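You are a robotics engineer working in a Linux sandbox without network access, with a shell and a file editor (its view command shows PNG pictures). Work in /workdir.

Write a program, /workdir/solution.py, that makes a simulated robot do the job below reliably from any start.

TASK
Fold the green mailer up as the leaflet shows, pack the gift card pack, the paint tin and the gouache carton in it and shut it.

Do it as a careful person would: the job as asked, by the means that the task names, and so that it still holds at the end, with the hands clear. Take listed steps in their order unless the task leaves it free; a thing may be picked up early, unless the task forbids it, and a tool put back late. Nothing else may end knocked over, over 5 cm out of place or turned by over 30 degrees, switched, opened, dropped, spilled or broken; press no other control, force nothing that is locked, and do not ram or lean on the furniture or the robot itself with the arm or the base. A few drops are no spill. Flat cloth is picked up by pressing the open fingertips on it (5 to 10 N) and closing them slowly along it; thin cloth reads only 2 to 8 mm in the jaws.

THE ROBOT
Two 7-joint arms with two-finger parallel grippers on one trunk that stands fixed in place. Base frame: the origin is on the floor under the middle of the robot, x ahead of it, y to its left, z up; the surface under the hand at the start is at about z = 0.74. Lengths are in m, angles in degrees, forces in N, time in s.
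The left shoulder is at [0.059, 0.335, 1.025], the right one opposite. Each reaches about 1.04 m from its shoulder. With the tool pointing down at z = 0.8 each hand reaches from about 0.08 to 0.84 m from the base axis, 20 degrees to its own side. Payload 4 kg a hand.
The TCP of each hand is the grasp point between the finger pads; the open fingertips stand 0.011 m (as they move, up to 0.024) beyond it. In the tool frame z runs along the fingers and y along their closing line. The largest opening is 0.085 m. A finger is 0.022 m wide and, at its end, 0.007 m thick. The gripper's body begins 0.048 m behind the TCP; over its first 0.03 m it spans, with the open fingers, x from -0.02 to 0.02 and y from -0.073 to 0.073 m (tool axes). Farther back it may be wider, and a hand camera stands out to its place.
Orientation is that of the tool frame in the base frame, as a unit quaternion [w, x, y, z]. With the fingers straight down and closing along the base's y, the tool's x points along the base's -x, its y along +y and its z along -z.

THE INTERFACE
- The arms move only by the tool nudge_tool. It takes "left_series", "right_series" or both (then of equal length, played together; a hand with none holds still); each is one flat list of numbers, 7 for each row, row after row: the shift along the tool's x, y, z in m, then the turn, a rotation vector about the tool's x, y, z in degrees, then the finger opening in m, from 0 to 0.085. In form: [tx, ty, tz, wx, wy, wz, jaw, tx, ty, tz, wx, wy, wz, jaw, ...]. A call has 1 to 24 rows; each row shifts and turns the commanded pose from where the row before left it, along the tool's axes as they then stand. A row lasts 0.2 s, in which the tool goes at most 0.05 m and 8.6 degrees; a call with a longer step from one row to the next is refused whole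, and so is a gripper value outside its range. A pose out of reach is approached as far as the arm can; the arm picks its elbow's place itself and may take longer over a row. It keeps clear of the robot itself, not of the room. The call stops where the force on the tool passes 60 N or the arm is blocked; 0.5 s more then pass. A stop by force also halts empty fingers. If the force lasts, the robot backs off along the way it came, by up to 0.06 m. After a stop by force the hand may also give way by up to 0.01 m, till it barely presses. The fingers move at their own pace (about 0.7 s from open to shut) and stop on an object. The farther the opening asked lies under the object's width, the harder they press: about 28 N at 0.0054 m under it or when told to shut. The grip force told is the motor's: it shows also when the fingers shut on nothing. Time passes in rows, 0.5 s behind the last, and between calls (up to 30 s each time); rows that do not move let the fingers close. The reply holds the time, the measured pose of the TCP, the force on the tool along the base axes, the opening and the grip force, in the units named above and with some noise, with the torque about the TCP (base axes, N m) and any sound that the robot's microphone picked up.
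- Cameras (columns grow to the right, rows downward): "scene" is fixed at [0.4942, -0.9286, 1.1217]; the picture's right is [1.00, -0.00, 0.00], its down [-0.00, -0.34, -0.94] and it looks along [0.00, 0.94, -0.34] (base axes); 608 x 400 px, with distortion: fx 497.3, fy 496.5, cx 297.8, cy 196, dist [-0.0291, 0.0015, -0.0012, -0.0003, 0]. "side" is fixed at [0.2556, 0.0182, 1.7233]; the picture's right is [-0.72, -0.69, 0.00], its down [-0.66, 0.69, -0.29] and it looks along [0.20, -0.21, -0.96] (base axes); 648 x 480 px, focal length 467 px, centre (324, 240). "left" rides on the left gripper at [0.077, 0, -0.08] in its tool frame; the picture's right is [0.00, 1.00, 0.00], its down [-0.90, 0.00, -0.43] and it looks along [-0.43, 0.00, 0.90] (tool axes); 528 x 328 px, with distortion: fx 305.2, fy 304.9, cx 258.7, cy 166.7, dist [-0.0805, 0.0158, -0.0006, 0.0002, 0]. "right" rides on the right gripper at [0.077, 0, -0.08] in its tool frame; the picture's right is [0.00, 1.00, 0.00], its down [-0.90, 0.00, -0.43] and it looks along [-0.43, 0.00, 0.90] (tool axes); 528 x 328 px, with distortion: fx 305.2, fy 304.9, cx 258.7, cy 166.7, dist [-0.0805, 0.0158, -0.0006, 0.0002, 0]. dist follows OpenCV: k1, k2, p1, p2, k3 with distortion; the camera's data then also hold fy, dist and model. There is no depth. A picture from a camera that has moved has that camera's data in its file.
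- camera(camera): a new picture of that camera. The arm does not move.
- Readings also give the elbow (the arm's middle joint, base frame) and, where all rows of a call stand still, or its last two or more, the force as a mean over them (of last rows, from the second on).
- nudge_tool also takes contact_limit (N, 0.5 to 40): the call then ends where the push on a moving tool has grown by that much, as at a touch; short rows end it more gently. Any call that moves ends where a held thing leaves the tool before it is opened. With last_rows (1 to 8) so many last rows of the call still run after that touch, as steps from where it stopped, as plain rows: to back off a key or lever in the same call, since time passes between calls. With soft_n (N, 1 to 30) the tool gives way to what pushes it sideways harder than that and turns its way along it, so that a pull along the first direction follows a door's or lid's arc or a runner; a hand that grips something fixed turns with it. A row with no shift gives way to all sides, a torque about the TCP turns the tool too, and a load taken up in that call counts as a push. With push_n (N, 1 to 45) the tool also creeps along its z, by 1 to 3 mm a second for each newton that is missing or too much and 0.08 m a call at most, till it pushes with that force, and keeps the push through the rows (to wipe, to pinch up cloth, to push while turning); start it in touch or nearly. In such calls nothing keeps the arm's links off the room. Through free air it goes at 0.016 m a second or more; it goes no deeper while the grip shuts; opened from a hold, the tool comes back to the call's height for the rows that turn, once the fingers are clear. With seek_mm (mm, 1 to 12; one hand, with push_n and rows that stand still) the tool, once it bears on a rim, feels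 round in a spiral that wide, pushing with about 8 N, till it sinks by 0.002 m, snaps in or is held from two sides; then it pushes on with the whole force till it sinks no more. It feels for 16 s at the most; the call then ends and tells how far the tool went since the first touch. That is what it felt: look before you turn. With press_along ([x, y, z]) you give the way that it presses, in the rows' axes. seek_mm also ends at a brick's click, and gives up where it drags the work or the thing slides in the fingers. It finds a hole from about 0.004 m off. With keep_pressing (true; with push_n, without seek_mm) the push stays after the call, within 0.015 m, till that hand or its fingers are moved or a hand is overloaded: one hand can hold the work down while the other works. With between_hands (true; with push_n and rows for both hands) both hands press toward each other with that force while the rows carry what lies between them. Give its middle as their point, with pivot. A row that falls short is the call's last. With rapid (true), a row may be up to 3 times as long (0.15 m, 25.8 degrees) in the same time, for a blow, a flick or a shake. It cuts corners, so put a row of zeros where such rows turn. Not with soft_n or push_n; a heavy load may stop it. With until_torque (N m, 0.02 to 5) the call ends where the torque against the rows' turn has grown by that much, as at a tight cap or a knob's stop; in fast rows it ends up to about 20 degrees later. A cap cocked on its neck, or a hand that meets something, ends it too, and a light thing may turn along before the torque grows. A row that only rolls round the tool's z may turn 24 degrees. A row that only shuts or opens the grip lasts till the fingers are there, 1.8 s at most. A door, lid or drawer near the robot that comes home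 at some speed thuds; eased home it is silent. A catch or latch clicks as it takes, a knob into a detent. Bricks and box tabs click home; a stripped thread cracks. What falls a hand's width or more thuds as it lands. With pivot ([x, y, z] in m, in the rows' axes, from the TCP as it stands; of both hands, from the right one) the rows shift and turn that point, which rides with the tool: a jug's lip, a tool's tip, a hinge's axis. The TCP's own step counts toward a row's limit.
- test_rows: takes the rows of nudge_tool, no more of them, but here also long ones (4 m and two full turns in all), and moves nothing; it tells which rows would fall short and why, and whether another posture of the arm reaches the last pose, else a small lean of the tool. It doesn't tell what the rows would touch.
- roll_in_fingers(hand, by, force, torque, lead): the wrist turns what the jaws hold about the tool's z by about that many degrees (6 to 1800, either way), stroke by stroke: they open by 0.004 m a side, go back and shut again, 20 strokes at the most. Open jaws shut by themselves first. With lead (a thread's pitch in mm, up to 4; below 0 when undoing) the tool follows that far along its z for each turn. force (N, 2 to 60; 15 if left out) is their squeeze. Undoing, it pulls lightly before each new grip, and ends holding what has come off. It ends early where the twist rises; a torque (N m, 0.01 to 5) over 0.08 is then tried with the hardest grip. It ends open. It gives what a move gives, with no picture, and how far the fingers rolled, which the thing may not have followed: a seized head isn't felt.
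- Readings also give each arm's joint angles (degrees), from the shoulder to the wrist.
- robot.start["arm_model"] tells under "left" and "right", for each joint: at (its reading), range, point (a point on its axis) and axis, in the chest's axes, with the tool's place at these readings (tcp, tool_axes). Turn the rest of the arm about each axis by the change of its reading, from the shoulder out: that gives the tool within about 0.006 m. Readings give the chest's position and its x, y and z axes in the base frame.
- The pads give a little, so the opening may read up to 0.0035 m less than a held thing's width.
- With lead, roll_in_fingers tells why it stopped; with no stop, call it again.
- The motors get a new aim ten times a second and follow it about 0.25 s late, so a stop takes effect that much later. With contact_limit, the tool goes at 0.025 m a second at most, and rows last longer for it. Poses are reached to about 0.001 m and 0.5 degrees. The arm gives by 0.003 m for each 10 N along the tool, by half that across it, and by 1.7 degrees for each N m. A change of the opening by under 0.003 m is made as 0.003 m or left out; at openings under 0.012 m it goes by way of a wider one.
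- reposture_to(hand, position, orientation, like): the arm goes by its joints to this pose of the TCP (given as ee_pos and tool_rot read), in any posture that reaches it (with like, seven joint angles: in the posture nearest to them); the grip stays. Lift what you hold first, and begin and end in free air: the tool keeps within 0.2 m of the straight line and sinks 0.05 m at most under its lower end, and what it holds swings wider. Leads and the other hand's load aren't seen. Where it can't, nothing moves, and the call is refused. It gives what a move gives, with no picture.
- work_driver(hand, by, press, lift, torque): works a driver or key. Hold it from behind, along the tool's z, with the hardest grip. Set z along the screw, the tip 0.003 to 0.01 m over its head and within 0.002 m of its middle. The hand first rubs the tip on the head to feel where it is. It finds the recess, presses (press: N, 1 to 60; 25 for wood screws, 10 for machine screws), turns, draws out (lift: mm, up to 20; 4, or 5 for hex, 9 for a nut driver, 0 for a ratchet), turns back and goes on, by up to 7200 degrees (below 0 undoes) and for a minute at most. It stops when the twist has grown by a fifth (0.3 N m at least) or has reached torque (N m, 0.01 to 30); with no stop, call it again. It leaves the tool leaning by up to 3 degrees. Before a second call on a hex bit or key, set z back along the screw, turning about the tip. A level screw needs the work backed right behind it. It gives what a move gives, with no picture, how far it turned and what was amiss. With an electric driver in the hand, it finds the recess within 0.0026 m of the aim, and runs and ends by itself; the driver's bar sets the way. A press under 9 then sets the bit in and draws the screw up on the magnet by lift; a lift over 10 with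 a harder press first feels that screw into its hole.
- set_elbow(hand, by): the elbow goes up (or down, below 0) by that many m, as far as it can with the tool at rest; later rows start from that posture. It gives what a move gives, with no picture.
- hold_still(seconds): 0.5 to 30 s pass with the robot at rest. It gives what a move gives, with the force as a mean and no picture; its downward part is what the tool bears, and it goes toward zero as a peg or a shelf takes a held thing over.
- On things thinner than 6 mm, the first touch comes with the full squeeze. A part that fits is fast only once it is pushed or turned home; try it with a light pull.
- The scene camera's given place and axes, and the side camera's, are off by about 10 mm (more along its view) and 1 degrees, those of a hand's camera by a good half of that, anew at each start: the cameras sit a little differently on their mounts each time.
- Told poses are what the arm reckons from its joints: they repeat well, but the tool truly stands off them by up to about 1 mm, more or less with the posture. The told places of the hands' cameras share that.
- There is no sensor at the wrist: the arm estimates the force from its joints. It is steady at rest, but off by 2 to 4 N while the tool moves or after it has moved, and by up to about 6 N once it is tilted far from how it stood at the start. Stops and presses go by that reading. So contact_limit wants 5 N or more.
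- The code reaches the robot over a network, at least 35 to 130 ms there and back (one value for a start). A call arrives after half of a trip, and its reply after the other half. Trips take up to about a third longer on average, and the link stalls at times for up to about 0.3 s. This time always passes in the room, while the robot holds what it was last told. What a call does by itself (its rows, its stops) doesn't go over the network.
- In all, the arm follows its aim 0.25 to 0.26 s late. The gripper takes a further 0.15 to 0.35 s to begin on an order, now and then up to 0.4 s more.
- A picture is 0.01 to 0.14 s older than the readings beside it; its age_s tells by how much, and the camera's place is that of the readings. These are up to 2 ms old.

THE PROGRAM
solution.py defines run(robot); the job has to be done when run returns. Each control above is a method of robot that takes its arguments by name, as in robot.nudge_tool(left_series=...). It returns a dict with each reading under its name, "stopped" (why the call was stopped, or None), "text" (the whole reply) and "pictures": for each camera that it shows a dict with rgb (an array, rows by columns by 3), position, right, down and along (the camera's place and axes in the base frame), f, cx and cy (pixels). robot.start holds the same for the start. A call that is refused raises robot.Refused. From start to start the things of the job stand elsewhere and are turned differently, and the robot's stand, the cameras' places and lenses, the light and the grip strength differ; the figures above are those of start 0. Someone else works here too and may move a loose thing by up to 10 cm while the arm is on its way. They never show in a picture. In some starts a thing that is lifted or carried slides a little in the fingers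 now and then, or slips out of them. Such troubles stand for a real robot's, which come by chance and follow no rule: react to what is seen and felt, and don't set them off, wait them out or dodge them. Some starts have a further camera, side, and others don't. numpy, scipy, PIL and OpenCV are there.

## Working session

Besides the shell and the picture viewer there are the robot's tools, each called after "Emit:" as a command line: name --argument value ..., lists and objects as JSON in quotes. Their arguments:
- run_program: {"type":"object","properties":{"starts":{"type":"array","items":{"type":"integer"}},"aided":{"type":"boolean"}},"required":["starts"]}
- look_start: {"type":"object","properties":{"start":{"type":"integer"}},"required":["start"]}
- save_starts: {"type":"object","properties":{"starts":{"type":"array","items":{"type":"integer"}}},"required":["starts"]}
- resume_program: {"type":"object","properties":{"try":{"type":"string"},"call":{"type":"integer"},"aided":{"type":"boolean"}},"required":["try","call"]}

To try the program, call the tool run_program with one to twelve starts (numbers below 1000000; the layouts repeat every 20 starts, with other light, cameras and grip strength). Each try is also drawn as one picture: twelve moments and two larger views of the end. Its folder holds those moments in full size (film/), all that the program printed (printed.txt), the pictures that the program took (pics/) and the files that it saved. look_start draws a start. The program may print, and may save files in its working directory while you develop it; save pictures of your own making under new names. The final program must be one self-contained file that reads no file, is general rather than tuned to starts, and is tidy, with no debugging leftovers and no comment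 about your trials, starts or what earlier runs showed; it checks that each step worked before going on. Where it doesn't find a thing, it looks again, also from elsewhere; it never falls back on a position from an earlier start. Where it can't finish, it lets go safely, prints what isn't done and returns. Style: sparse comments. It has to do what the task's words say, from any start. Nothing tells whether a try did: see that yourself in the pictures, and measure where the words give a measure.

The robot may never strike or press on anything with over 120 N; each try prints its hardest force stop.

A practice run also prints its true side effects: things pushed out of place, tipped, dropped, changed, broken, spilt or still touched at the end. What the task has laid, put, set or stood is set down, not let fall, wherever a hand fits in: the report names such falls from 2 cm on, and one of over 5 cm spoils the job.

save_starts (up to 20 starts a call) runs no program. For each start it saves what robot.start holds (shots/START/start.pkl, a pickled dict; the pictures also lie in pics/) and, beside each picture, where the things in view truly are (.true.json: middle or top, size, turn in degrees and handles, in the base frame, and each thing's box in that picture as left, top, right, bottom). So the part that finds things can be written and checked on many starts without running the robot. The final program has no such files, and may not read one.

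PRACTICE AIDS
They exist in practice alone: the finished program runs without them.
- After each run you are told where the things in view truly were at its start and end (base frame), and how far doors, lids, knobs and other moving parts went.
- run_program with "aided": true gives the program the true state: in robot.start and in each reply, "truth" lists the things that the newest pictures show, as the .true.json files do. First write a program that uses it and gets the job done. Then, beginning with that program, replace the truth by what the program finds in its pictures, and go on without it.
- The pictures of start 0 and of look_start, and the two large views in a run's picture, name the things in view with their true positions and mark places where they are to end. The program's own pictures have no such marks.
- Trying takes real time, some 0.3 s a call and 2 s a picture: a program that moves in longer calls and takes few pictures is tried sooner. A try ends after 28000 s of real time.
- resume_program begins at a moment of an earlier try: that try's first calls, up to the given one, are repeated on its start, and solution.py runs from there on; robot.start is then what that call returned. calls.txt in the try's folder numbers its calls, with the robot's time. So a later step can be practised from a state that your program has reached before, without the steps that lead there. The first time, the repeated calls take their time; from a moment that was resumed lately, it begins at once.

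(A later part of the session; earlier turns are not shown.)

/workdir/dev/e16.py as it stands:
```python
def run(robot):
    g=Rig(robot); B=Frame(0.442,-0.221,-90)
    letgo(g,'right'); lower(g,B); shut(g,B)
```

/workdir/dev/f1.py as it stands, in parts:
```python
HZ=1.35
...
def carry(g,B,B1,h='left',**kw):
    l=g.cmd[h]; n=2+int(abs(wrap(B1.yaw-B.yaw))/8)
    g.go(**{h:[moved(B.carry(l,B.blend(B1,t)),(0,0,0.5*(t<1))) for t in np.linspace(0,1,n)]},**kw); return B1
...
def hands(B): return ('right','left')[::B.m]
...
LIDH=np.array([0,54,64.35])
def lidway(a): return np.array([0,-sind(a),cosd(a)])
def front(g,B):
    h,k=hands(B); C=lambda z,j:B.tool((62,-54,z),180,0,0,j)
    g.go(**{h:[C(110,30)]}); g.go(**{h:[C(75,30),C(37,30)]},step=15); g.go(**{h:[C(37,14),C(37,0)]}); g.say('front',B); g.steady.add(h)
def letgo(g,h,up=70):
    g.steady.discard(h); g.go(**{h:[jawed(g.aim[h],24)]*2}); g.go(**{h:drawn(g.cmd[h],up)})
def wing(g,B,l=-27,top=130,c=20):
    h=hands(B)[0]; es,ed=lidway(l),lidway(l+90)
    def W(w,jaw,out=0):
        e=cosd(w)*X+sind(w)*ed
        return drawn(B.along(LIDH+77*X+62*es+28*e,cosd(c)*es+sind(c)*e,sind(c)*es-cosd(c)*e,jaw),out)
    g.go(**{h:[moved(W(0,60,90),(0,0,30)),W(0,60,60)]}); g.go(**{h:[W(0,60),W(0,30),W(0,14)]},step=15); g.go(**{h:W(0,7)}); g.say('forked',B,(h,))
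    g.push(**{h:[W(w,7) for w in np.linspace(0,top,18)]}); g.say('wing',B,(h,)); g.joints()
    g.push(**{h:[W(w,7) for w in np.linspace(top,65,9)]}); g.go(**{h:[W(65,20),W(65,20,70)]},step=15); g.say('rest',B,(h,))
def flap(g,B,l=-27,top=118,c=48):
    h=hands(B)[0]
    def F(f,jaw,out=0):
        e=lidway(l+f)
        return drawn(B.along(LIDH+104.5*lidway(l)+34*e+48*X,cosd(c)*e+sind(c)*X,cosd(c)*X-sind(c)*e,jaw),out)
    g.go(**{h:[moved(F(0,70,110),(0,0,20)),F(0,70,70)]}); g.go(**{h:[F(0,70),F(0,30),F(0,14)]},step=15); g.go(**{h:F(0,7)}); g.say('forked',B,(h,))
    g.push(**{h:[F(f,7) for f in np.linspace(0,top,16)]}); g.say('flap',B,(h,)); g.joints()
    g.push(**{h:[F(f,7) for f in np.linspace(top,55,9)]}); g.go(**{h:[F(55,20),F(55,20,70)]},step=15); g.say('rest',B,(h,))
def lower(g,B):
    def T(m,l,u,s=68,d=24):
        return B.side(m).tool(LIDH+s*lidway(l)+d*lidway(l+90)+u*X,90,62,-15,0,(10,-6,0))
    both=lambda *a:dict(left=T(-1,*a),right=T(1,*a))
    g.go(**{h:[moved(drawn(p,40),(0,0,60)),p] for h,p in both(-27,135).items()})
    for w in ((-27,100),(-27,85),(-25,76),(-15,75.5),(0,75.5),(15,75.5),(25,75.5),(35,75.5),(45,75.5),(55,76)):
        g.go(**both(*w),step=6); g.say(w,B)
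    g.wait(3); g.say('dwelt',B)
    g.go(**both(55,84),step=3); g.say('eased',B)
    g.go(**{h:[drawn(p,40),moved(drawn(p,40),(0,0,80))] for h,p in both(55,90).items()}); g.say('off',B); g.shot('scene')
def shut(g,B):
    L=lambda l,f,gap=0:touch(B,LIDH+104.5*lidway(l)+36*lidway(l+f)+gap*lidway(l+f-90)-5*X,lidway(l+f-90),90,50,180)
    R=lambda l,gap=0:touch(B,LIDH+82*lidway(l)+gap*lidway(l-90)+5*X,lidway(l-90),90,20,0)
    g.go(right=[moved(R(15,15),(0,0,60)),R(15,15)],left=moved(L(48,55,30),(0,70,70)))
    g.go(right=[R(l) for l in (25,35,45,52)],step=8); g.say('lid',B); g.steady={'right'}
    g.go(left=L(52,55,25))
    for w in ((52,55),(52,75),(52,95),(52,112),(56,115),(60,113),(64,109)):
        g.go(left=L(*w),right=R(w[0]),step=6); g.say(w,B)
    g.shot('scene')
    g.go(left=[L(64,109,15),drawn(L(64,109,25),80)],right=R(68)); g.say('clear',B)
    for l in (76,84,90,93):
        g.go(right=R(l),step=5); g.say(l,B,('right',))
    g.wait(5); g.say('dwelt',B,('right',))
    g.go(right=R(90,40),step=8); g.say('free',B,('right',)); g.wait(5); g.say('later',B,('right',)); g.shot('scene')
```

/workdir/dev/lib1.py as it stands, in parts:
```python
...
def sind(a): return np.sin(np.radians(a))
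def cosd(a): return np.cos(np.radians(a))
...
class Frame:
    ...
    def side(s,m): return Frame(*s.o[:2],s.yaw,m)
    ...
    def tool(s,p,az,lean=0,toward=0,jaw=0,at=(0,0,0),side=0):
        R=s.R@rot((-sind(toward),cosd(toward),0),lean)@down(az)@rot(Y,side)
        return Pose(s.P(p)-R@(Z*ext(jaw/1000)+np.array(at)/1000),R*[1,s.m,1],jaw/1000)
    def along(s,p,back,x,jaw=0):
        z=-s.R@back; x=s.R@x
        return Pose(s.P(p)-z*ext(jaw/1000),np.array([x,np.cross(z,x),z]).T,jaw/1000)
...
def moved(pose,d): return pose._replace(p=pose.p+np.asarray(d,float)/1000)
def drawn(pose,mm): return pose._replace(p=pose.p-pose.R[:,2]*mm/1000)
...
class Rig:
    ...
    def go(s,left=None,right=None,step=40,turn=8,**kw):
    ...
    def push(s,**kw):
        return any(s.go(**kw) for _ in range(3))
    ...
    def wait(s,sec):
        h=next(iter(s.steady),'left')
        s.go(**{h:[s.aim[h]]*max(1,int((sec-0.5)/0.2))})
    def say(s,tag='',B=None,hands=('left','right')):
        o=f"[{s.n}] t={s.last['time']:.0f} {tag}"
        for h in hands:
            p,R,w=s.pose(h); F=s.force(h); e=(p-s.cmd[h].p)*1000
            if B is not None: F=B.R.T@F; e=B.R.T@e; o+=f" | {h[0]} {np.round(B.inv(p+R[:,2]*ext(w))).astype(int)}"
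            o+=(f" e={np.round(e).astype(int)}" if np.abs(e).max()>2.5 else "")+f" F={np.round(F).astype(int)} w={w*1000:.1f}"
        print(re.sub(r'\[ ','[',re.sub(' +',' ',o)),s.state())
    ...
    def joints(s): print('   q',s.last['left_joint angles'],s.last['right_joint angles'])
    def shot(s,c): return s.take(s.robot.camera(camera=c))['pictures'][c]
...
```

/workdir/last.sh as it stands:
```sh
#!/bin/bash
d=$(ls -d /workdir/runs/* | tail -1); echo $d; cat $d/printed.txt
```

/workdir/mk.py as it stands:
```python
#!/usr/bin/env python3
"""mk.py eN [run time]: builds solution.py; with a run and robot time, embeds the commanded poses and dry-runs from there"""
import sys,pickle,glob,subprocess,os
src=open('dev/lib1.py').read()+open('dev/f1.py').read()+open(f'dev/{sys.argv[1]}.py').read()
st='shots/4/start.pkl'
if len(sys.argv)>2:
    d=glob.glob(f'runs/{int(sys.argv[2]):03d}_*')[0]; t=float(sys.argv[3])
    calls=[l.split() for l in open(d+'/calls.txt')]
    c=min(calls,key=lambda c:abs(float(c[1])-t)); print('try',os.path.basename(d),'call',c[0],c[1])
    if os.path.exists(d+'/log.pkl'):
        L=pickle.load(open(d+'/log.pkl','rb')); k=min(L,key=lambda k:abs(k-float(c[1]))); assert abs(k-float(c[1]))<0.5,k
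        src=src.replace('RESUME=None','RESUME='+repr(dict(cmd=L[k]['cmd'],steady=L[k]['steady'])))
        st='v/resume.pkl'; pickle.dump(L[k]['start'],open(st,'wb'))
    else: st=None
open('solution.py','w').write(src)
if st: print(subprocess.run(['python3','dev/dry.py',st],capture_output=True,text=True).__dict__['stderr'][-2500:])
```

```bash
cd /workdir; python3 - <<'E'
s=open('dev/f1.py').read()
a=s.index('def wing('); b=s.index('def flap('); c=s.index('def lower(')
wing='''def wing(g,B,l=-27,c=25,last=9,dwell=3):
    h=hands(B)[0]; es,ed=lidway(l),lidway(l+90)
    def W(u,d,jaw=35):
        return B.along(LIDH+(u+4.6)*X+52*es+(d+jaw/2)*ed,cosd(c)*X+sind(c)*es,cosd(c)*es-sind(c)*X,jaw)
    g.go(**{h:[moved(W(190,-58),(0,0,40)),W(160,-58),W(112,-58)]})
    g.go(**{h:[W(112,-43),W(108,-26),W(96,-13)]},step=6); g.say(60,B,(h,))
    g.go(**{h:[W(78,-8),W(58,-4)]},step=6); g.say(120,B,(h,))
    g.push(**{h:[W(56,-3,22),W(42,-3,22)]},step=5); g.say(150,B,(h,))
    g.push(**{h:[W(42,-2,14),W(42,-2,last),W(42,-2,last)]}); g.say(175,B,(h,)); g.joints()
    g.wait(dwell); g.say('dwelt',B,(h,))
    g.push(**{h:[W(42,-4,22),W(50,-6,36),W(100,-6,36),W(150,-6,36)]},step=15); g.say('rest',B,(h,))
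'''
shut='''def brace(g,B):
    h=hands(B)[0]; P=lambda z:B.tool((91.5,0,z),0,25,0)
    g.go(**{h:[moved(drawn(P(85),60),(0,0,10)),P(72)]}); g.go(**{h:P(61)},step=3); g.say('braced',B); g.steady={h}
def shut(g,B,jaw=40):
    h=hands(B)[0]
    def S(l,f,gap=0):
        lean=np.interp(l,(-29,52,64),(25,-8,-14)); n=lidway(l+f-90); y=lidway(90-lean)
        p=LIDH+104.5*lidway(l)+28*lidway(l+f)+n*(HZ+gap+3.5*abs(n@y))-y*(3.5+jaw/2)
        return B.tool(p,0,lean,90,jaw)
    def P(l,lean,w=62,gap=0,s=68):
        return B.tool(LIDH+s*lidway(l)+lidway(l-90)*(HZ+gap)+lidway(90-lean)*w/2,0,lean,90,w)
    g.go(**{h:[moved(S(-27,54,30),(0,0,40)),S(-27,54,14)]})
    for w in ((-27,54),(-12,58),(3,64),(15,71),(25,80),(35,91),(45,105),(52,115),(58,113),(64,109)):
        g.push(**{h:S(*w)},step=6); g.say(w,B)
    g.shot('scene')
    g.push(**{h:[P(64,-14,48),P(64,-12)]},step=4); g.say('open',B)
    for l,lean in ((72,-8),(80,-4),(86,0),(90,0),(94,0)):
        g.push(**{h:P(l,lean)},step=4); g.say(l,B)
    g.wait(5); g.say('dwelt',B,(h,))
    g.go(**{h:P(90,0,gap=50)},step=8); g.say('free',B,(h,)); g.wait(5); g.say('later',B,(h,)); g.shot('scene')
'''
open('dev/f1.py','w').write(s[:a]+wing+s[b:c]+shut)
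open('dev/e17.py','w').write('''def run(robot):
    g=Rig(robot); B=Frame(0.40,-0.30,-90)
    g.go(left=moved(g.cmd['left'],(0,60,60)))
    B=carry(g,B,Frame(0.44,-0.22,-90),'right',left=moved(g.cmd['left'],(0,90,0))); M=B.side(-1)
    letgo(g,'right'); front(g,B); flap(g,M); wing(g,M); g.shot('scene')
    letgo(g,'right'); g.go(right=B.tool((220,-20,150),90,20,0)); front(g,M); wing(g,B); g.shot('scene')
    letgo(g,'left'); brace(g,M); shut(g,B)
''')
E
grep -n "^142 " runs/035_start4/calls.txt; ./mk.py e17 35 $(grep "^142 " runs/035_start4/calls.txt | awk '{print $2}')
```

```text
142:142 243.2 s nudge_tool
try 035_start4 call 142 243.2
DRY 28 wing 238 g.go(**{h:[moved(W(190,-58),(0,0,40)),W(160,-58),W(112,-58)] {'right q6': 113.412}
DRY 41 shut 264 g.go(**{h:[moved(S(-27,54,30),(0,0,40)),S(-27,54,14)]}) {'right q6': 116.895}
```

```bash
cd /workdir; python3 - <<'E'
s=open('dev/f1.py').read()
s=s.replace("[moved(W(190,-58),(0,0,40)),W(160,-58),W(112,-58)]","[moved(W(165,-58),(0,0,60)),W(150,-58),W(112,-58)]")
s=s.replace("g.go(**{h:[moved(S(-27,54,30),(0,0,40)),S(-27,54,14)]})","g.go(**{h:B.tool((150,70,240),0,20,30,jaw)}); g.go(**{h:[moved(S(-27,54,20),(0,0,45)),S(-27,54,14)]})")
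open('dev/f1.py','w').write(s)
E
./mk.py e17 35 243.2
```

```text
try 035_start4 call 142 243.2
DRY 28 wing 238 g.go(**{h:[moved(W(165,-58),(0,0,60)),W(150,-58),W(112,-58)] {'right q6': 111.255}
DRY 42 shut 264 g.go(**{h:B.tool((150,70,240),0,20,30,jaw)}); g.go(**{h:[mov {'right q6': 114.483}
```

```bash
cd /workdir; sed -i 's/(25,-8,-14)/(15,-8,-14)/; s/B.tool((150,70,240),0,20,30,jaw)/B.tool((150,70,235),0,10,30,jaw)/' dev/f1.py; ./mk.py e17 35 243.2
```

```text
try 035_start4 call 142 243.2
DRY 28 wing 238 g.go(**{h:[moved(W(165,-58),(0,0,60)),W(150,-58),W(112,-58)] {'right q6': 111.255}
```

Emit:
resume_program --try "035_start4" --call 142 --aided true

```text
start 4: the program ran to its end; ended at 377 s after 65 calls; force stops 0; side effects: mailer left dust is still touched; picture: runs/038_start4/film.png
truly, at the start (base frame, m): green mailer middle [0.453, -0.18, 0.741], turned -98.0 degrees; gift card pack middle [0.484, 0.228, 0.752], turned -92.0 degrees; green mailer inside top [0.457, -0.181, 0.743], turned -98.0 degrees; paint tin middle [0.394, 0.227, 0.752], turned -87.0 degrees; gouache carton middle [0.567, 0.228, 0.753], turned -88.0 degrees; green mailer back wall middle [0.538, -0.192, 0.741], turned to -0.0 degrees (shut 90.0, open 0.0); green mailer left back ear middle [0.551, -0.084, 0.741], turned to 0.0 degrees (shut 90.0, open 0.0); goods tray middle [0.479, 0.228, 0.745], turned -90.0 degrees; green mailer left outer wall middle [0.469, -0.061, 0.741], turned to -0.0 degrees (shut 90.0, open 0.0); green mailer lid middle [0.621, -0.203, 0.741], turned to -0.0 degrees (shut 90.0, open 0.0); green mailer left lid wing middle [0.635, -0.104, 0.741], turned to 0.0 degrees (shut 90.0, open 0.0); green mailer left wall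 top middle [0.474, -0.027, 0.741], turned to 0.0 degrees (shut 90.0, open 0.0); green mailer right back ear middle [0.522, -0.299, 0.741], turned to 0.0 degrees (shut 90.0, open 0.0); green mailer front wall middle [0.369, -0.169, 0.741], turned to 0.0 degrees (shut 90.0, open 0.0); green mailer left inner wall middle [0.479, 0.007, 0.741], turned to 0.0 degrees (shut 90.0, open 0.0); green mailer left front ear middle [0.385, -0.061, 0.741], turned to -0.0 degrees (shut 90.0, open 0.0)
truly, at the end (base frame, m): green mailer middle [0.446, -0.244, 0.741], turned -105.0 degrees; gift card pack middle [0.484, 0.228, 0.752], turned -92.0 degrees; paint tin middle [0.394, 0.227, 0.752], turned -87.0 degrees; gouache carton middle [0.567, 0.228, 0.753], turned -88.0 degrees; green mailer left lid wing middle [0.476, -0.15, 0.827], turned to -20.5 degrees (shut 90.0, open 0.0); green mailer left wall top middle [0.468, -0.162, 0.805], turned to 89.2 degrees (shut 90.0, open 0.0); green mailer tuck flap middle [0.376, -0.225, 0.821], turned to 41.7 degrees (shut 90.0, open 0.0); green mailer left outer wall middle [0.469, -0.159, 0.773], turned to 89.5 degrees (shut 90.0, open 0.0); green mailer left inner wall middle [0.467, -0.165, 0.774], turned to 90.2 degrees (shut 90.0, open 0.0); green mailer lid middle [0.448, -0.245, 0.819], turned to 73.0 degrees (shut 90.0, open 0.0); green mailer left back ear middle [0.497, -0.17, 0.771], turned to 89.5 degrees (shut 90.0, open 0.0); green mailer front wall middle [0.394, -0.23, 0.773], turned to 90.7 degrees (shut 90.0, open 0.0); green mailer right wall top middle [0.424, -0.326, 0.804], turned to 93.2 degrees (shut 90.0, open 0.0); green mailer right lid wing middle [0.424, -0.341, 0.825], turned to -16.0 degrees (shut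 90.0, open 0.0); green mailer right front ear middle [0.395, -0.318, 0.771], turned to 89.5 degrees (shut 90.0, open 0.0); green mailer right inner wall middle [0.425, -0.323, 0.773], turned to 86.2 degrees (shut 90.0, open 0.0)
truly, parts that move: green mailer back wall turns from 90 (shut) to 0 (open) degrees: -0 at the start, -0 to 91.2 on the way, 91.2 at the end; green mailer left back ear turns from 90 (shut) to 0 (open) degrees: 0 at the start, 0 to 89.5 on the way, 89.5 at the end; green mailer left outer wall turns from 90 (shut) to 0 (open) degrees: -0 at the start, -0 to 89.8 on the way, 89.5 at the end; green mailer lid turns from 90 (shut) to 0 (open) degrees: -0 at the start, -27.1 to 86.7 on the way, 73 at the end; green mailer left lid wing turns from 90 (shut) to 0 (open) degrees: 0 at the start, -43.7 to 0 on the way, -20.5 at the end; green mailer left wall top turns from 90 (shut) to 0 (open) degrees: 0 at the start, 0 to 89.2 on the way, 89.2 at the end; green mailer right back ear turns from 90 (shut) to 0 (open) degrees: 0 at the start, 0 to 89.5 on the way, 89.5 at the end; green mailer front wall turns from 90 (shut) to 0 (open) degrees: 0 at the start, 0 to 91.2 on the way, 90.7 at the end
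 116 178] F=[1 1 0] w=40.5 [0.439, -0.22, 0.741] -90 0 llw=-9 l=-4 rlw=1 tf=53
[46] t=348 (-12, 58) | l [-92 0 63] F=[0 0 4] w=0.0 | r [-1 82 183] F=[-1 0 2] w=40.5 [0.439, -0.22, 0.741] -90 0 llw=-9 l=-4 rlw=1 tf=53
[47] t=349 (3, 64) | l [-92 1 63] F=[1 0 3] w=0.0 | r [0 49 179] F=[0 1 1] w=40.5 [0.439, -0.221, 0.741] -90 0 llw=-21 l=4 rlw=1 tf=57
[48] t=351 (15, 71) | l [-92 1 63] F=[0 -1 5] w=0.0 | r [0 23 168] F=[0 0 3] w=40.5 [0.439, -0.22, 0.741] -91 0 llw=-37 l=15 rlw=1 tf=69
[49] t=352 (25, 80) | l [-92 1 63] F=[0 0 4] w=0.0 | r [-1 7 154] F=[-2 0 3] w=40.5 [0.439, -0.22, 0.741] -91 0 llw=-44 l=24 rlw=1 tf=80
[50] t=354 (35, 91) | l [-93 0 61] F=[1 1 2] w=0.0 | r [0 -6 137] F=[0 1 4] w=40.5 [0.448, -0.227, 0.741] -98 0 llw=-27 l=36 rlw=1 tf=82
[51] t=355 (45, 105) | l [-93 0 60] F=[2 1 0] w=0.0 | r [-1 -13 119] F=[1 -2 3] w=41.2 [0.456, -0.232, 0.742] -100 0 llw=-25 l=48 rlw=1 tf=78
[52] t=356 (52, 115) | l [-93 0 60] F=[2 1 -1] w=0.0 | r [0 -15 106] F=[-1 1 4] w=41.2 [0.462, -0.234, 0.741] -101 0 llw=-28 l=58 rlw=-3 tf=71
[53] t=357 (58, 113) | l [-93 0 60] F=[2 1 -1] w=0.0 | r [-1 -19 97] F=[1 1 2] w=41.2 [0.462, -0.235, 0.742] -101 0 llw=-31 l=64 rlw=-9 tf=67
[54] t=358 (64, 109) | l [-93 0 60] F=[2 1 -1] w=0.0 | r [0 -23 88] F=[1 -1 4] w=40.7 [0.46, -0.236, 0.742] -102 0 llw=-34 l=69 rlw=-13 tf=65
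[56] t=359 open | l [-93 0 60] F=[2 1 -1] w=0.0 | r [-1 -35 89] F=[1 2 4] w=62.3 [0.452, -0.239, 0.741] -105 0 llw=-28 l=67 rlw=-11 tf=56
[57] t=360 72 | l [-93 0 60] F=[1 1 -1] w=0.0 | r [-1 -39 83] F=[0 2 5] w=62.3 [0.451, -0.24, 0.741] -105 0 llw=-32 l=72 rlw=-15 tf=54
[58] t=361 80 | l [-93 0 60] F=[1 1 -2] w=0.0 | r [-1 -42 76] F=[0 1 6] w=62.3 [0.45, -0.241, 0.741] -106 0 llw=-36 l=79 rlw=-20 tf=54
[59] t=363 86 | l [-93 0 59] F=[2 1 0] w=0.0 | r [-1 -43 70] F=[0 2 4] w=62.3 [0.45, -0.241, 0.741] -106 0 llw=-33 l=85 rlw=-24 tf=54
[60] t=364 90 | l [-93 0 59] F=[2 1 0] w=0.0 | r [-1 -42 68] e=[-1 3 2] F=[-1 1 8] w=62.8 [0.45, -0.241, 0.741] -106 0 llw=-34 l=86 rlw=-25 tf=46
[61] t=365 94 | l [-93 0 59] F=[2 1 -1] w=0.0 | r [-1 -39 66] e=[-1 5 5] F=[2 3 13] w=63.9 [0.45, -0.241, 0.741] -106 0 llw=-34 l=86 rlw=-26 tf=41
[62] t=370 dwelt | r [-1 -39 66] e=[-1 5 4] F=[1 3 13] w=63.9 [0.45, -0.241, 0.741] -106 0 llw=-34 l=87 rlw=-26 tf=39
[63] t=372 free | r [-1 -44 115] F=[0 1 2] w=62.1 [0.447, -0.242, 0.741] -105 0 llw=-25 l=76 rlw=-18 tf=42
[64] t=377 later | r [-1 -44 115] F=[0 1 2] w=62.1 [0.446, -0.244, 0.741] -105 0 llw=-20 l=73 rlw=-16 tf=42
```

```bash
cd /workdir; ./last.sh | cut -c1-230 | head -40
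```

```text
/workdir/runs/038_start4
[7] t=255 front | l [-154 -40 139] F=[1 0 0] w=0.0 | r [61 -52 36] F=[-1 0 2] w=2.8 [0.442, -0.22, 0.742] -90 0 llw=-23
[10] t=263 forked | l [47 116 187] F=[-2 2 -2] w=7.1 [0.442, -0.22, 0.742] -90 0 llw=-23 l=-26
[11] t=269 flap | l [49 67 162] e=[1 -1 5] F=[-4 1 0] w=7.6 [0.441, -0.22, 0.742] -90 0 llw=-23 l=-17 tf=107
   q [26.1, 70.6, -29.0, 122.5, 10.8, -96.2, -60.4] [1.8, 28.7, -8.5, 126.7, 9.5, 25.1, 72.0]
[13] t=275 rest | l [101 63 228] F=[-2 1 -3] w=20.0 [0.442, -0.22, 0.742] -90 0 llw=-23 l=-26 tf=54
[16] t=284 60 | l [102 73 111] F=[-2 2 -2] w=35.2 [0.442, -0.22, 0.742] -90 0 llw=-16
[17] t=286 120 | l [64 65 116] F=[-1 3 -3] w=35.2 [0.442, -0.22, 0.742] -90 1 llw=-10 l=-21 tf=54
[18] t=288 150 | l [52 75 114] e=[6 4 0] F=[5 5 -1] w=22.8 [0.443, -0.226, 0.742] -93 1 llw=-5 l=-22 tf=54
[19] t=289 175 | l [52 80 112] e=[5 4 0] F=[4 4 -1] w=10.8 [0.443, -0.226, 0.743] -93 1 llw=-4 l=-26 tf=54
   q [-11.5, 90.9, -80.6, 80.3, 25.8, 34.0, 44.1] [1.2, 28.6, -8.4, 126.8, 8.9, 25.3, 71.7]
[20] t=292 dwelt | l [52 80 112] e=[5 4 1] F=[4 4 -1] w=10.8 [0.443, -0.226, 0.743] -93 1 llw=-3 l=-26 tf=54
[21] t=294 rest | l [156 66 115] F=[-4 1 -3] w=36.1 [0.442, -0.22, 0.743] -90 1 llw=-9
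[28] t=306 front | l [64 -55 35] F=[-1 0 0] w=2.8 | r [-219 -19 149] F=[0 1 0] w=0.0 [0.439, -0.22, 0.742] -90 0 llw=-9 l=-26
[30] t=313 60 | r [101 76 112] F=[-1 2 -3] w=34.7 [0.439, -0.221, 0.744] -91 2 l=-10 rlw=14
[31] t=315 120 | r [63 67 116] F=[0 2 -2] w=34.7 [0.438, -0.22, 0.743] -91 2 llw=-9 l=7 rlw=11
[32] t=317 150 | r [46 72 114] F=[-1 1 -2] w=21.6 [0.439, -0.22, 0.743] -90 1 l=7 rlw=5 tf=53
[33] t=318 175 | r [47 77 111] F=[0 3 -1] w=9.2 [0.439, -0.22, 0.742] -90 1 l=4 rlw=4 tf=53
   q [36.1, 59.2, -43.2, 72.3, 41.1, 64.2, 7.6] [-36.3, 64.8, -21.9, 77.9, -33.9, 83.7, 109.4]
[34] t=321 dwelt | r [47 77 111] F=[0 3 -1] w=9.2 [0.439, -0.22, 0.742] -90 1 l=4 rlw=4 tf=53
[35] t=323 rest | r [155 67 115] F=[-2 2 -1] w=36.3 [0.439, -0.22, 0.742] -90 0 llw=-9 l=-4 rlw=1
[41] t=336 braced | l [92 0 63] F=[0 -1 5] w=0.0 | r [-154 67 116] F=[1 0 -1] w=36.3 [0.439, -0.22, 0.741] -90 0 llw=-9 l=-4 rlw=1
[45] t=346 (-27, 54) | l [-92 0 63] F=[0 0 4] w=0.0 | r [-1 116 178] F=[1 1 0] w=40.5 [0.439, -0.22, 0.741] -90 0 llw=-9 l=-4 rlw=1 tf=53
[46] t=348 (-12, 58) | l [-92 0 63] F=[0 0 4] w=0.0 | r [-1 82 183] F=[-1 0 2] w=40.5 [0.439, -0.22, 0.741] -90 0 llw=-9 l=-4 rlw=1 tf=53
[47] t=349 (3, 64) | l [-92 1 63] F=[1 0 3] w=0.0 | r [0 49 179] F=[0 1 1] w=40.5 [0.439, -0.221, 0.741] -90 0 llw=-21 l=4 rlw=1 tf=57
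[48] t=351 (15, 71) | l [-92 1 63] F=[0 -1 5] w=0.0 | r [0 23 168] F=[0 0 3] w=40.5 [0.439, -0.22, 0.741] -91 0 llw=-37 l=15 rlw=1 tf=69
[49] t=352 (25, 80) | l [-92 1 63] F=[0 0 4] w=0.0 | r [-1 7 154] F=[-2 0 3] w=40.5 [0.439, -0.22, 0.741] -91 0 llw=-44 l=24 rlw=1 tf=80
[50] t=354 (35, 91) | l [-93 0 61] F=[1 1 2] w=0.0 | r [0 -6 137] F=[0 1 4] w=40.5 [0.448, -0.227, 0.741] -98 0 llw=-27 l=36 rlw=1 tf=82
[51] t=355 (45, 105) | l [-93 0 60] F=[2 1 0] w=0.0 | r [-1 -13 119] F=[1 -2 3] w=41.2 [0.456, -0.232, 0.742] -100 0 llw=-25 l=48 rlw=1 tf=78
[52] t=356 (52, 115) | l [-93 0 60] F=[2 1 -1] w=0.0 | r [0 -15 106] F=[-1 1 4] w=41.2 [0.462, -0.234, 0.741] -101 0 llw=-28 l=58 rlw=-3 tf=71
[53] t=357 (58, 113) | l [-93 0 60] F=[2 1 -1] w=0.0 | r [-1 -19 97] F=[1 1 2] w=41.2 [0.462, -0.235, 0.742] -101 0 llw=-31 l=64 rlw=-9 tf=67
[54] t=358 (64, 109) | l [-93 0 60] F=[2 1 -1] w=0.0 | r [0 -23 88] F=[1 -1 4] w=40.7 [0.46, -0.236, 0.742] -102 0 llw=-34 l=69 rlw=-13 tf=65
[56] t=359 open | l [-93 0 60] F=[2 1 -1] w=0.0 | r [-1 -35 89] F=[1 2 4] w=62.3 [0.452, -0.239, 0.741] -105 0 llw=-28 l=67 rlw=-11 tf=56
[57] t=360 72 | l [-93 0 60] F=[1 1 -1] w=0.0 | r [-1 -39 83] F=[0 2 5] w=62.3 [0.451, -0.24, 0.741] -105 0 llw=-32 l=72 rlw=-15 tf=54
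[58] t=361 80 | l [-93 0 60] F=[1 1 -2] w=0.0 | r [-1 -42 76] F=[0 1 6] w=62.3 [0.45, -0.241, 0.741] -106 0 llw=-36 l=79 rlw=-20 tf=54
[59] t=363 86 | l [-93 0 59] F=[2 1 0] w=0.0 | r [-1 -43 70] F=[0 2 4] w=62.3 [0.45, -0.241, 0.741] -106 0 llw=-33 l=85 rlw=-24 tf=54
[60] t=364 90 | l [-93 0 59] F=[2 1 0] w=0.0 | r [-1 -42 68] e=[-1 3 2] F=[-1 1 8] w=62.8 [0.45, -0.241, 0.741] -106 0 llw=-34 l=86 rlw=-25 tf=46
[61] t=365 94 | l [-93 0 59] F=[2 1 -1] w=0.0 | r [-1 -39 66] e=[-1 5 5] F=[2 3 13] w=63.9 [0.45, -0.241, 0.741] -106 0 llw=-34 l=86 rlw=-26 tf=41
[62] t=370 dwelt | r [-1 -39 66] e=[-1 5 4] F=[1 3 13] w=63.9 [0.45, -0.241, 0.741] -106 0 llw=-34 l=87 rlw=-26 tf=39
[63] t=372 free | r [-1 -44 115] F=[0 1 2] w=62.1 [0.447, -0.242, 0.741] -105 0 llw=-25 l=76 rlw=-18 tf=42
```

```bash
cd /workdir; python3 - <<'E'
s=open('dev/f1.py').read()
a=s.index('def wing('); b=s.index('def flap(')
wing='''def wing(g,B,l=-27,top=130,c=20):
    h=hands(B)[0]; es,ed=lidway(l),lidway(l+90)
    def F(w,jaw,out=0):
        e=cosd(w)*X+sind(w)*ed
        return drawn(B.along(LIDH+77*X+62*es+28*e,cosd(c)*es+sind(c)*e,sind(c)*es-cosd(c)*e,jaw),out)
    g.go(**{h:[moved(F(0,70,90),(0,0,30)),F(0,70,60)]}); g.go(**{h:[F(0,70),F(0,30),F(0,14)]},step=15); g.go(**{h:F(0,7)}); g.say('forked',B,(h,))
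    g.push(**{h:[F(w,7) for w in np.linspace(0,top,18)]}); g.say('wing',B,(h,)); g.joints()
    g.push(**{h:[F(w,7) for w in np.linspace(top,65,9)]}); g.go(**{h:[F(65,20),F(65,20,70)]},step=15); g.say('rest',B,(h,))
def crease(g,B,l=-28,c=25,last=9,dwell=3):
    h=hands(B)[0]; es,ed=lidway(l),lidway(l+90)
    def W(u,d,jaw=38):
        return B.along(LIDH+(u+4.6)*X+52*es+(d+jaw/2)*ed,cosd(c)*X+sind(c)*es,cosd(c)*es-sind(c)*X,jaw)
    g.go(**{h:B.tool((150,70,200),90,30,20,38)}); g.go(**{h:[moved(W(140,-10),(0,0,25)),W(120,-10)]})
    g.go(**{h:[W(96,-10),W(78,-8),W(58,-5)]},step=6); g.say(120,B,(h,))
    g.push(**{h:[W(56,-3,22),W(42,-3,22)]},step=5); g.say(150,B,(h,))
    g.push(**{h:[W(42,-2,14),W(42,-2,last),W(42,-2,last)]}); g.say(175,B,(h,)); g.joints()
    g.wait(dwell); g.say('dwelt',B,(h,))
    g.push(**{h:[W(42,-4,22),W(50,-6,36),W(100,-6,36),W(130,-6,36)]},step=15); g.say('rest',B,(h,))
    g.go(**{h:B.tool((160,30,170),90,25,0,38)})
'''
s=s[:a]+wing+s[b:]
s=s.replace("C=lambda z,j:B.tool((62,-54,z),180,0,0,j)","C=lambda z,j:B.tool((62,-54,z),90-90*B.m,0,0,j)")
open('dev/f1.py','w').write(s)
open('dev/e17.py','w').write('''def run(robot):
    g=Rig(robot); B=Frame(0.40,-0.30,-90)
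    g.go(left=moved(g.cmd['left'],(0,60,60)))
    B=carry(g,B,Frame(0.42,-0.21,-90),'right',left=moved(g.cmd['left'],(0,90,0))); M=B.side(-1)
    front(g,M); letgo(g,'right'); wing(g,B); crease(g,B); g.shot('scene')
    letgo(g,'left'); g.go(left=M.tool((200,-20,150),90,20,0)); front(g,B)
    B=carry(g,B,Frame(0.42,-0.11,-90),'right',left=moved(g.cmd['left'],(0,110,0))); M=B.side(-1)
    wing(g,M); crease(g,M,last=11,dwell=1)
    B=carry(g,B,Frame(0.44,-0.22,-90),'right'); M=B.side(-1)
    flap(g,M); g.shot('scene')
    letgo(g,'right'); brace(g,M); shut(g,B)
''')
E
./mk.py e17 35 243.2
```

```text
try 035_start4 call 142 243.2
DRY 8 wing 239 g.go(**{h:[moved(F(0,70,90),(0,0,30)),F(0,70,60)]}); g.go(** {'right q6': 108.828}
```

Emit:
resume_program --try "035_start4" --call 142 --aided true

```text
start 4: the program ran to its end; ended at 404 s after 78 calls; force stops 0; side effects: mailer flap is still touched; picture: runs/039_start4/film.png
truly, at the start (base frame, m): green mailer middle [0.453, -0.18, 0.741], turned -98.0 degrees; gift card pack middle [0.484, 0.228, 0.752], turned -92.0 degrees; green mailer inside top [0.457, -0.181, 0.743], turned -98.0 degrees; paint tin middle [0.394, 0.227, 0.752], turned -87.0 degrees; gouache carton middle [0.567, 0.228, 0.753], turned -88.0 degrees; green mailer back wall middle [0.538, -0.192, 0.741], turned to -0.0 degrees (shut 90.0, open 0.0); green mailer left back ear middle [0.551, -0.084, 0.741], turned to 0.0 degrees (shut 90.0, open 0.0); goods tray middle [0.479, 0.228, 0.745], turned -90.0 degrees; green mailer left outer wall middle [0.469, -0.061, 0.741], turned to -0.0 degrees (shut 90.0, open 0.0); green mailer lid middle [0.621, -0.203, 0.741], turned to -0.0 degrees (shut 90.0, open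 0.0); green mailer left lid wing middle [0.635, -0.104, 0.741], turned to 0.0 degrees (shut 90.0, open 0.0); green mailer left wall top middle [0.474, -0.027, 0.741], turned to 0.0 degrees (shut 90.0, open 0.0); green mailer right back ear middle [0.522, -0.299, 0.741], turned to 0.0 degrees (shut 90.0, open 0.0); green mailer front wall middle [0.369, -0.169, 0.741], turned to 0.0 degrees (shut 90.0, open 0.0); green mailer left inner wall middle [0.479, 0.007, 0.741], turned to 0.0 degrees (shut 90.0, open 0.0); green mailer left front ear middle [0.385, -0.061, 0.741], turned to -0.0 degrees (shut 90.0, open 0.0)
truly, at the end (base frame, m): green mailer middle [0.451, -0.225, 0.741], turned -90.0 degrees; gift card pack middle [0.484, 0.228, 0.752], turned -92.0 degrees; paint tin middle [0.394, 0.227, 0.752], turned -87.0 degrees; gouache carton middle [0.567, 0.228, 0.753], turned -88.0 degrees; green mailer tuck flap middle [0.386, -0.225, 0.855], turned to 38.8 degrees (shut 90.0, open 0.0); green mailer left wall top middle [0.45, -0.14, 0.805], turned to 84.8 degrees (shut 90.0, open 0.0); green mailer left lid wing middle [0.446, -0.148, 0.812], turned to 89.3 degrees (shut 90.0, open 0.0); green mailer left outer wall middle [0.45, -0.136, 0.773], turned to 89.6 degrees (shut 90.0, open 0.0); green mailer left inner wall middle [0.451, -0.143, 0.774], turned to 94.5 degrees (shut 90.0, open 0.0); green mailer left back ear middle [0.48, -0.14, 0.771], turned to 89.5 degrees (shut 90.0, open 0.0); green mailer lid middle [0.458, -0.225, 0.832], turned to 57.6 degrees (shut 90.0, open 0.0); green mailer front wall middle [0.397, -0.225, 0.773], turned to 90.8 degrees (shut 90.0, open 0.0); green mailer right lid wing middle [0.446, -0.3, 0.812], turned to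 95.1 degrees (shut 90.0, open 0.0); green mailer right wall top middle [0.451, -0.31, 0.804], turned to 91.1 degrees (shut 90.0, open 0.0); green mailer back wall middle [0.504, -0.225, 0.773], turned to 91.2 degrees (shut 90.0, open 0.0); green mailer right front ear middle [0.421, -0.31, 0.771], turned to 89.5 degrees (shut 90.0, open 0.0)
truly, parts that move: green mailer back wall turns from 90 (shut) to 0 (open) degrees: -0 at the start, -0 to 91.2 on the way, 91.2 at the end; green mailer left back ear turns from 90 (shut) to 0 (open) degrees: 0 at the start, 0 to 89.5 on the way, 89.5 at the end; green mailer left outer wall turns from 90 (shut) to 0 (open) degrees: -0 at the start, -0 to 89.6 on the way, 89.6 at the end; green mailer lid turns from 90 (shut) to 0 (open) degrees: -0 at the start, -30.6 to 87 on the way, 57.6 at the end; green mailer left lid wing turns from 90 (shut) to 0 (open) degrees: 0 at the start, -22.8 to 164.6 on the way, 89.3 at the end; green mailer left wall top turns from 90 (shut) to 0 (open) degrees: 0 at the start, 0 to 84.8 on the way, 84.8 at the end; green mailer right back ear turns from 90 (shut) to 0 (open) degrees: 0 at the start, 0 to 89.5 on the way, 89.5 at the end; green mailer front wall turns from 90 (shut) to 0 (open) degrees: 0 at the start, 0 to 91 on the way, 90.8 at the end
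84] F=[0 2 0] w=40.0 [0.442, -0.221, 0.741] -90 0 llw=89 l=-8 rlw=95 tf=43
[60] t=376 (3, 64) | l [-94 1 62] F=[2 2 2] w=0.0 | r [2 49 178] F=[0 1 1] w=40.0 [0.441, -0.221, 0.741] -91 0 llw=89 l=6 rlw=95 tf=50
[61] t=378 (15, 71) | l [-94 1 62] F=[2 1 2] w=0.0 | r [1 24 167] F=[-1 0 4] w=40.0 [0.441, -0.221, 0.741] -91 0 llw=89 l=19 rlw=95 tf=60
[62] t=379 (25, 80) | l [-94 1 62] e=[-3 1 1] F=[2 2 2] w=0.0 | r [1 7 154] F=[0 0 4] w=40.5 [0.441, -0.221, 0.741] -91 0 llw=89 l=28 rlw=95 tf=69
[63] t=381 (35, 91) | l [-94 1 61] e=[-3 1 0] F=[2 2 2] w=0.0 | r [2 -6 137] F=[1 0 4] w=40.5 [0.446, -0.222, 0.741] -90 0 llw=89 l=41 rlw=95 tf=71
[64] t=382 (45, 105) | l [-94 1 62] e=[-3 1 1] F=[1 3 2] w=0.0 | r [1 -12 118] F=[0 -2 3] w=40.5 [0.455, -0.221, 0.741] -89 0 llw=89 l=55 rlw=95 tf=66
[65] t=383 (52, 115) | l [-94 0 62] e=[-3 0 1] F=[0 1 3] w=0.0 | r [1 -14 104] F=[0 0 3] w=40.0 [0.461, -0.221, 0.741] -88 0 llw=89 l=63 rlw=95 tf=61
[66] t=385 (58, 113) | l [-95 1 61] e=[-3 1 0] F=[1 0 2] w=0.0 | r [1 -18 96] F=[1 -1 2] w=40.0 [0.463, -0.221, 0.741] -88 0 llw=89 l=68 rlw=95 tf=56
[67] t=386 (64, 109) | l [-94 0 61] e=[-3 0 0] F=[2 0 1] w=0.0 | r [1 -23 87] F=[0 2 2] w=40.0 [0.465, -0.222, 0.741] -88 0 llw=89 l=71 rlw=95 tf=56
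[69] t=387 open | l [-95 0 61] e=[-3 0 0] F=[3 1 0] w=0.0 | r [1 -34 87] e=[1 3 -2] F=[1 1 4] w=62.3 [0.462, -0.223, 0.741] -89 0 llw=89 l=68 rlw=95 tf=48
[70] t=388 72 | l [-95 0 61] e=[-3 0 0] F=[3 1 0] w=0.0 | r [0 -39 81] F=[0 1 3] w=62.3 [0.46, -0.223, 0.741] -89 0 llw=89 l=75 rlw=95 tf=47
[71] t=389 80 | l [-95 0 61] e=[-3 0 0] F=[3 0 -1] w=0.0 | r [1 -41 74] e=[1 3 -1] F=[0 0 3] w=62.3 [0.459, -0.224, 0.741] -89 0 llw=89 l=81 rlw=95 tf=47
[72] t=390 86 | l [-95 0 60] e=[-3 0 -1] F=[3 0 -1] w=0.0 | r [1 -42 69] e=[1 3 -1] F=[-1 0 4] w=62.3 [0.459, -0.224, 0.741] -89 0 llw=89 l=86 rlw=95 tf=45
[73] t=391 90 | l [-95 0 60] e=[-3 0 -1] F=[3 0 -1] w=0.0 | r [1 -40 67] e=[1 5 1] F=[1 3 9] w=63.3 [0.459, -0.224, 0.741] -89 0 llw=89 l=86 rlw=95 tf=39
[74] t=392 94 | l [-95 0 60] e=[-3 0 0] F=[3 0 -1] w=0.0 | r [1 -37 65] e=[1 8 4] F=[2 5 14] w=64.9 [0.459, -0.224, 0.741] -89 0 llw=89 l=87 rlw=95 tf=35
[75] t=397 dwelt | r [0 -37 65] e=[0 8 3] F=[1 5 12] w=64.4 [0.458, -0.223, 0.741] -90 0 llw=89 l=87 rlw=95 tf=35
[76] t=399 free | r [1 -42 113] e=[1 3 -3] F=[1 0 2] w=62.1 [0.451, -0.225, 0.741] -90 0 llw=89 l=58 rlw=95 tf=39
[77] t=404 later | r [1 -42 113] e=[1 3 -3] F=[1 0 2] w=62.1 [0.451, -0.225, 0.741] -90 0 llw=89 l=58 rlw=95 tf=39
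```

```bash
cd /workdir; ./last.sh | cut -c1-200 | head -36
```

```text
/workdir/runs/039_start4
[5] t=252 front | l [63 -54 37] F=[-1 0 0] w=2.8 | r [-84 1 34] F=[0 -1 0] w=9.7 [0.42, -0.21, 0.742] -90 0 
[10] t=262 forked | r [104 84 119] F=[-1 1 0] w=6.4 [0.419, -0.21, 0.742] -90 0 l=-27
[11] t=267 wing | r [59 65 130] F=[1 -1 1] w=6.4 [0.42, -0.209, 0.742] -90 0 l=-30 rlw=123
   q [55.2, 49.1, -3.9, 78.3, 3.9, 52.8, 29.9] [33.0, 37.8, 28.9, 89.1, -6.2, 69.8, -41.7]
[13] t=273 rest | r [100 72 199] F=[0 0 -1] w=20.5 [0.42, -0.209, 0.742] -90 0 llw=-23 l=-31 rlw=62
[16] t=281 120 | r [63 68 116] F=[1 0 -1] w=38.4 [0.42, -0.209, 0.742] -90 0 l=-29 rlw=117
[17] t=282 150 | r [48 73 113] F=[2 0 -1] w=20.5 [0.421, -0.208, 0.742] -89 0 l=-29 rlw=148
[18] t=283 175 | r [48 78 111] F=[-2 -1 -1] w=9.7 [0.421, -0.208, 0.742] -90 0 l=-29 rlw=167
   q [55.1, 49.1, -3.9, 78.4, 3.9, 52.7, 29.8] [-34.8, 63.0, -18.4, 82.2, -36.5, 83.5, 112.3]
[19] t=286 dwelt | r [48 78 111] F=[-2 0 -1] w=9.7 [0.421, -0.208, 0.742] -90 0 l=-29 rlw=167
[20] t=288 rest | r [136 70 115] F=[-1 1 -1] w=36.3 [0.42, -0.209, 0.742] -90 0 rlw=95
[28] t=305 front | l [-200 -20 150] F=[2 0 -1] w=0.0 | r [63 -52 36] F=[0 -1 2] w=2.8 [0.423, -0.209, 0.742] -90 0 l=-30 rlw=95
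[32] t=314 forked | l [105 82 119] F=[-1 2 -1] w=6.9 [0.423, -0.109, 0.742] -90 0 llw=-8 l=-23 rlw=95
[33] t=318 wing | l [59 62 129] F=[1 0 1] w=6.4 [0.424, -0.11, 0.742] -91 0 llw=123 l=-28 rlw=95
   q [52.8, 59.5, 30.9, 43.7, -21.3, 98.1, -68.9] [45.9, 30.8, 25.8, 124.9, -26.6, 29.6, -90.4]
[35] t=324 rest | l [100 70 199] F=[-2 1 -1] w=20.5 [0.424, -0.109, 0.742] -90 0 llw=62 l=-30 rlw=95
[38] t=332 120 | l [64 66 116] F=[-2 3 -2] w=38.4 [0.424, -0.11, 0.742] -91 0 llw=115 l=-29
[39] t=334 150 | l [49 72 113] e=[3 1 -1] F=[1 3 -2] w=20.7 [0.424, -0.111, 0.742] -91 0 llw=148 l=-28
[40] t=335 175 | l [49 76 111] F=[0 3 -2] w=11.3 [0.424, -0.11, 0.743] -91 1 llw=165 l=-28
   q [-2.0, 60.0, -19.7, 92.3, -64.6, 59.0, 113.7] [45.6, 30.7, 25.5, 125.1, -26.9, 29.3, -90.0]
[41] t=336 dwelt | l [49 76 111] F=[0 3 -2] w=11.3 [0.424, -0.11, 0.743] -91 1 llw=164 l=-28
[42] t=338 rest | l [136 67 115] F=[-3 2 -3] w=36.1 [0.424, -0.109, 0.742] -90 0 llw=90 rlw=95
[47] t=351 forked | l [49 117 186] F=[-2 1 -2] w=8.0 [0.442, -0.219, 0.742] -90 0 llw=89 l=-28 rlw=95
[48] t=356 flap | l [48 61 171] e=[1 -6 14] F=[-3 -8 15] w=6.9 [0.446, -0.221, 0.743] -91 1 bw=84 llw=94 rlw=95 tf=92
   q [24.7, 70.2, -31.4, 123.6, 11.3, -95.4, -58.7] [26.1, 29.2, 24.3, 127.4, -25.6, 27.7, -72.6]
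[50] t=361 rest | l [102 64 227] F=[-3 1 -2] w=20.5 [0.442, -0.22, 0.742] -90 1 llw=89 l=-20 rlw=95 tf=41
[55] t=368 braced | l [94 1 62] e=[3 1 1] F=[-2 2 3] w=0.0 | r [-63 -52 106] F=[-1 1 0] w=23.9 [0.442, -0.22, 0.741] -90 0 llw=89 rlw=95
[58] t=373 (-27, 54) | l [-94 1 62] e=[-3 1 1] F=[1 2 3] w=0.0 | r [1 117 177] F=[0 0 2] w=40.0 [0.442, -0.221, 0.741] -90 0 llw=89 l=-20 rlw=95 tf=41
[59] t=375 (-12, 58) | l [-94 1 62] e=[-3 1 1] F=[1 2 2] w=0.0 | r [2 83 184] F=[0 2 0] w=40.0 [0.442, -0.221, 0.741] -90 0 llw=89 l=-8 rlw=95 tf=43
[60] t=376 (3, 64) | l [-94 1 62] F=[2 2 2] w=0.0 | r [2 49 178] F=[0 1 1] w=40.0 [0.441, -0.221, 0.741] -91 0 llw=89 l=6 rlw=95 tf=50
[61] t=378 (15, 71) | l [-94 1 62] F=[2 1 2] w=0.0 | r [1 24 167] F=[-1 0 4] w=40.0 [0.441, -0.221, 0.741] -91 0 llw=89 l=19 rlw=95 tf=60
[62] t=379 (25, 80) | l [-94 1 62] e=[-3 1 1] F=[2 2 2] w=0.0 | r [1 7 154] F=[0 0 4] w=40.5 [0.441, -0.221, 0.741] -91 0 llw=89 l=28 rlw=95 tf=69
[63] t=381 (35, 91) | l [-94 1 61] e=[-3 1 0] F=[2 2 2] w=0.0 | r [2 -6 137] F=[1 0 4] w=40.5 [0.446, -0.222, 0.741] -90 0 llw=89 l=41 rlw=95 tf=71
[64] t=382 (45, 105) | l [-94 1 62] e=[-3 1 1] F=[1 3 2] w=0.0 | r [1 -12 118] F=[0 -2 3] w=40.5 [0.455, -0.221, 0.741] -89 0 llw=89 l=55 rlw=95 tf=66
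[65] t=383 (52, 115) | l [-94 0 62] e=[-3 0 1] F=[0 1 3] w=0.0 | r [1 -14 104] F=[0 0 3] w=40.0 [0.461, -0.221, 0.741] -88 0 llw=89 l=63 rlw=95 tf=61
```

```bash
cd /workdir; python3 - <<'E'
s=open('dev/f1.py').read()
s=s.replace("LIDH+104.5*lidway(l)+34*e+48*X","LIDH+104.5*lidway(l)+40*e+20*X").replace("def flap(g,B,l=-27,top=118,c=48)","def flap(g,B,l=-27,top=122,c=48)")
s=s.replace("g.go(**{h:F(0,7)}); g.say('forked',B,(h,))\n    g.push(**{h:[F(f,7) for f in np.linspace(0,top,16)]})","g.go(**{h:F(0,6)}); g.say('forked',B,(h,))\n    g.push(**{h:[F(f,6) for f in np.linspace(0,top,17)]})").replace("[F(f,7) for f in np.linspace(top,55,9)]","[F(f,6) for f in np.linspace(top,55,10)]")
s=s.replace("P=lambda z:B.tool((91.5,0,z),0,25,0)","P=lambda z:B.tool((86.5,0,z),90,30,0,20,(0,-10,0))")
s=s.replace("g.go(**{h:P(61)},step=3)","g.go(**{h:P(58)},step=3)")
s=s.replace("def shut(g,B,jaw=40)","def shut(g,B,jaw=45)").replace("(15,-8,-14)","(15,-12,-18)").replace("+28*lidway(l+f)","+36*lidway(l+f)").replace("w=62,gap=0,s=68","w=66,gap=0,s=63").replace("[P(64,-14,48),P(64,-12)]","[P(64,-18,52),P(64,-14)]")
open('dev/f1.py','w').write(s)
open('dev/e18.py','w').write('''def run(robot):
    g=Rig(robot); B=Frame(0.44,-0.22,-90); M=B.side(-1)
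    flap(g,M); g.shot('scene')
    letgo(g,'right'); brace(g,M); shut(g,B)
''')
E
sed -n '183,192p' runs/039_start4/calls.txt; grep -n "def lead" -A1 dev/f1.py; ./mk.py e18 39 343
```

```text
183 335.6 s nudge_tool
184 337.9 s nudge_tool
185 341.5 s nudge_tool
186 342.8 s nudge_tool
187 347.2 s nudge_tool
188 349.6 s nudge_tool
189 350.6 s nudge_tool
190 356.1 s nudge_tool
191 358.5 s nudge_tool
192 360.8 s nudge_tool
70:    def lead(a,t,s,lean,jaw=0):
71-        return B.tool(chain(a,t,s)+V+nrm(t)*(HZ+3.5*abs(sind(t+lean))),90,lean,0,jaw,(0,-jaw/2-3.5,0))
try 039_start4 call 186 342.8
DRY 22 <genexpr> 104 return any(s.go(**kw) for _ in range(3)) {'right q6 low': 11.715}
DRY 23 <genexpr> 104 return any(s.go(**kw) for _ in range(3)) {'right q6 low': 11.814}
```

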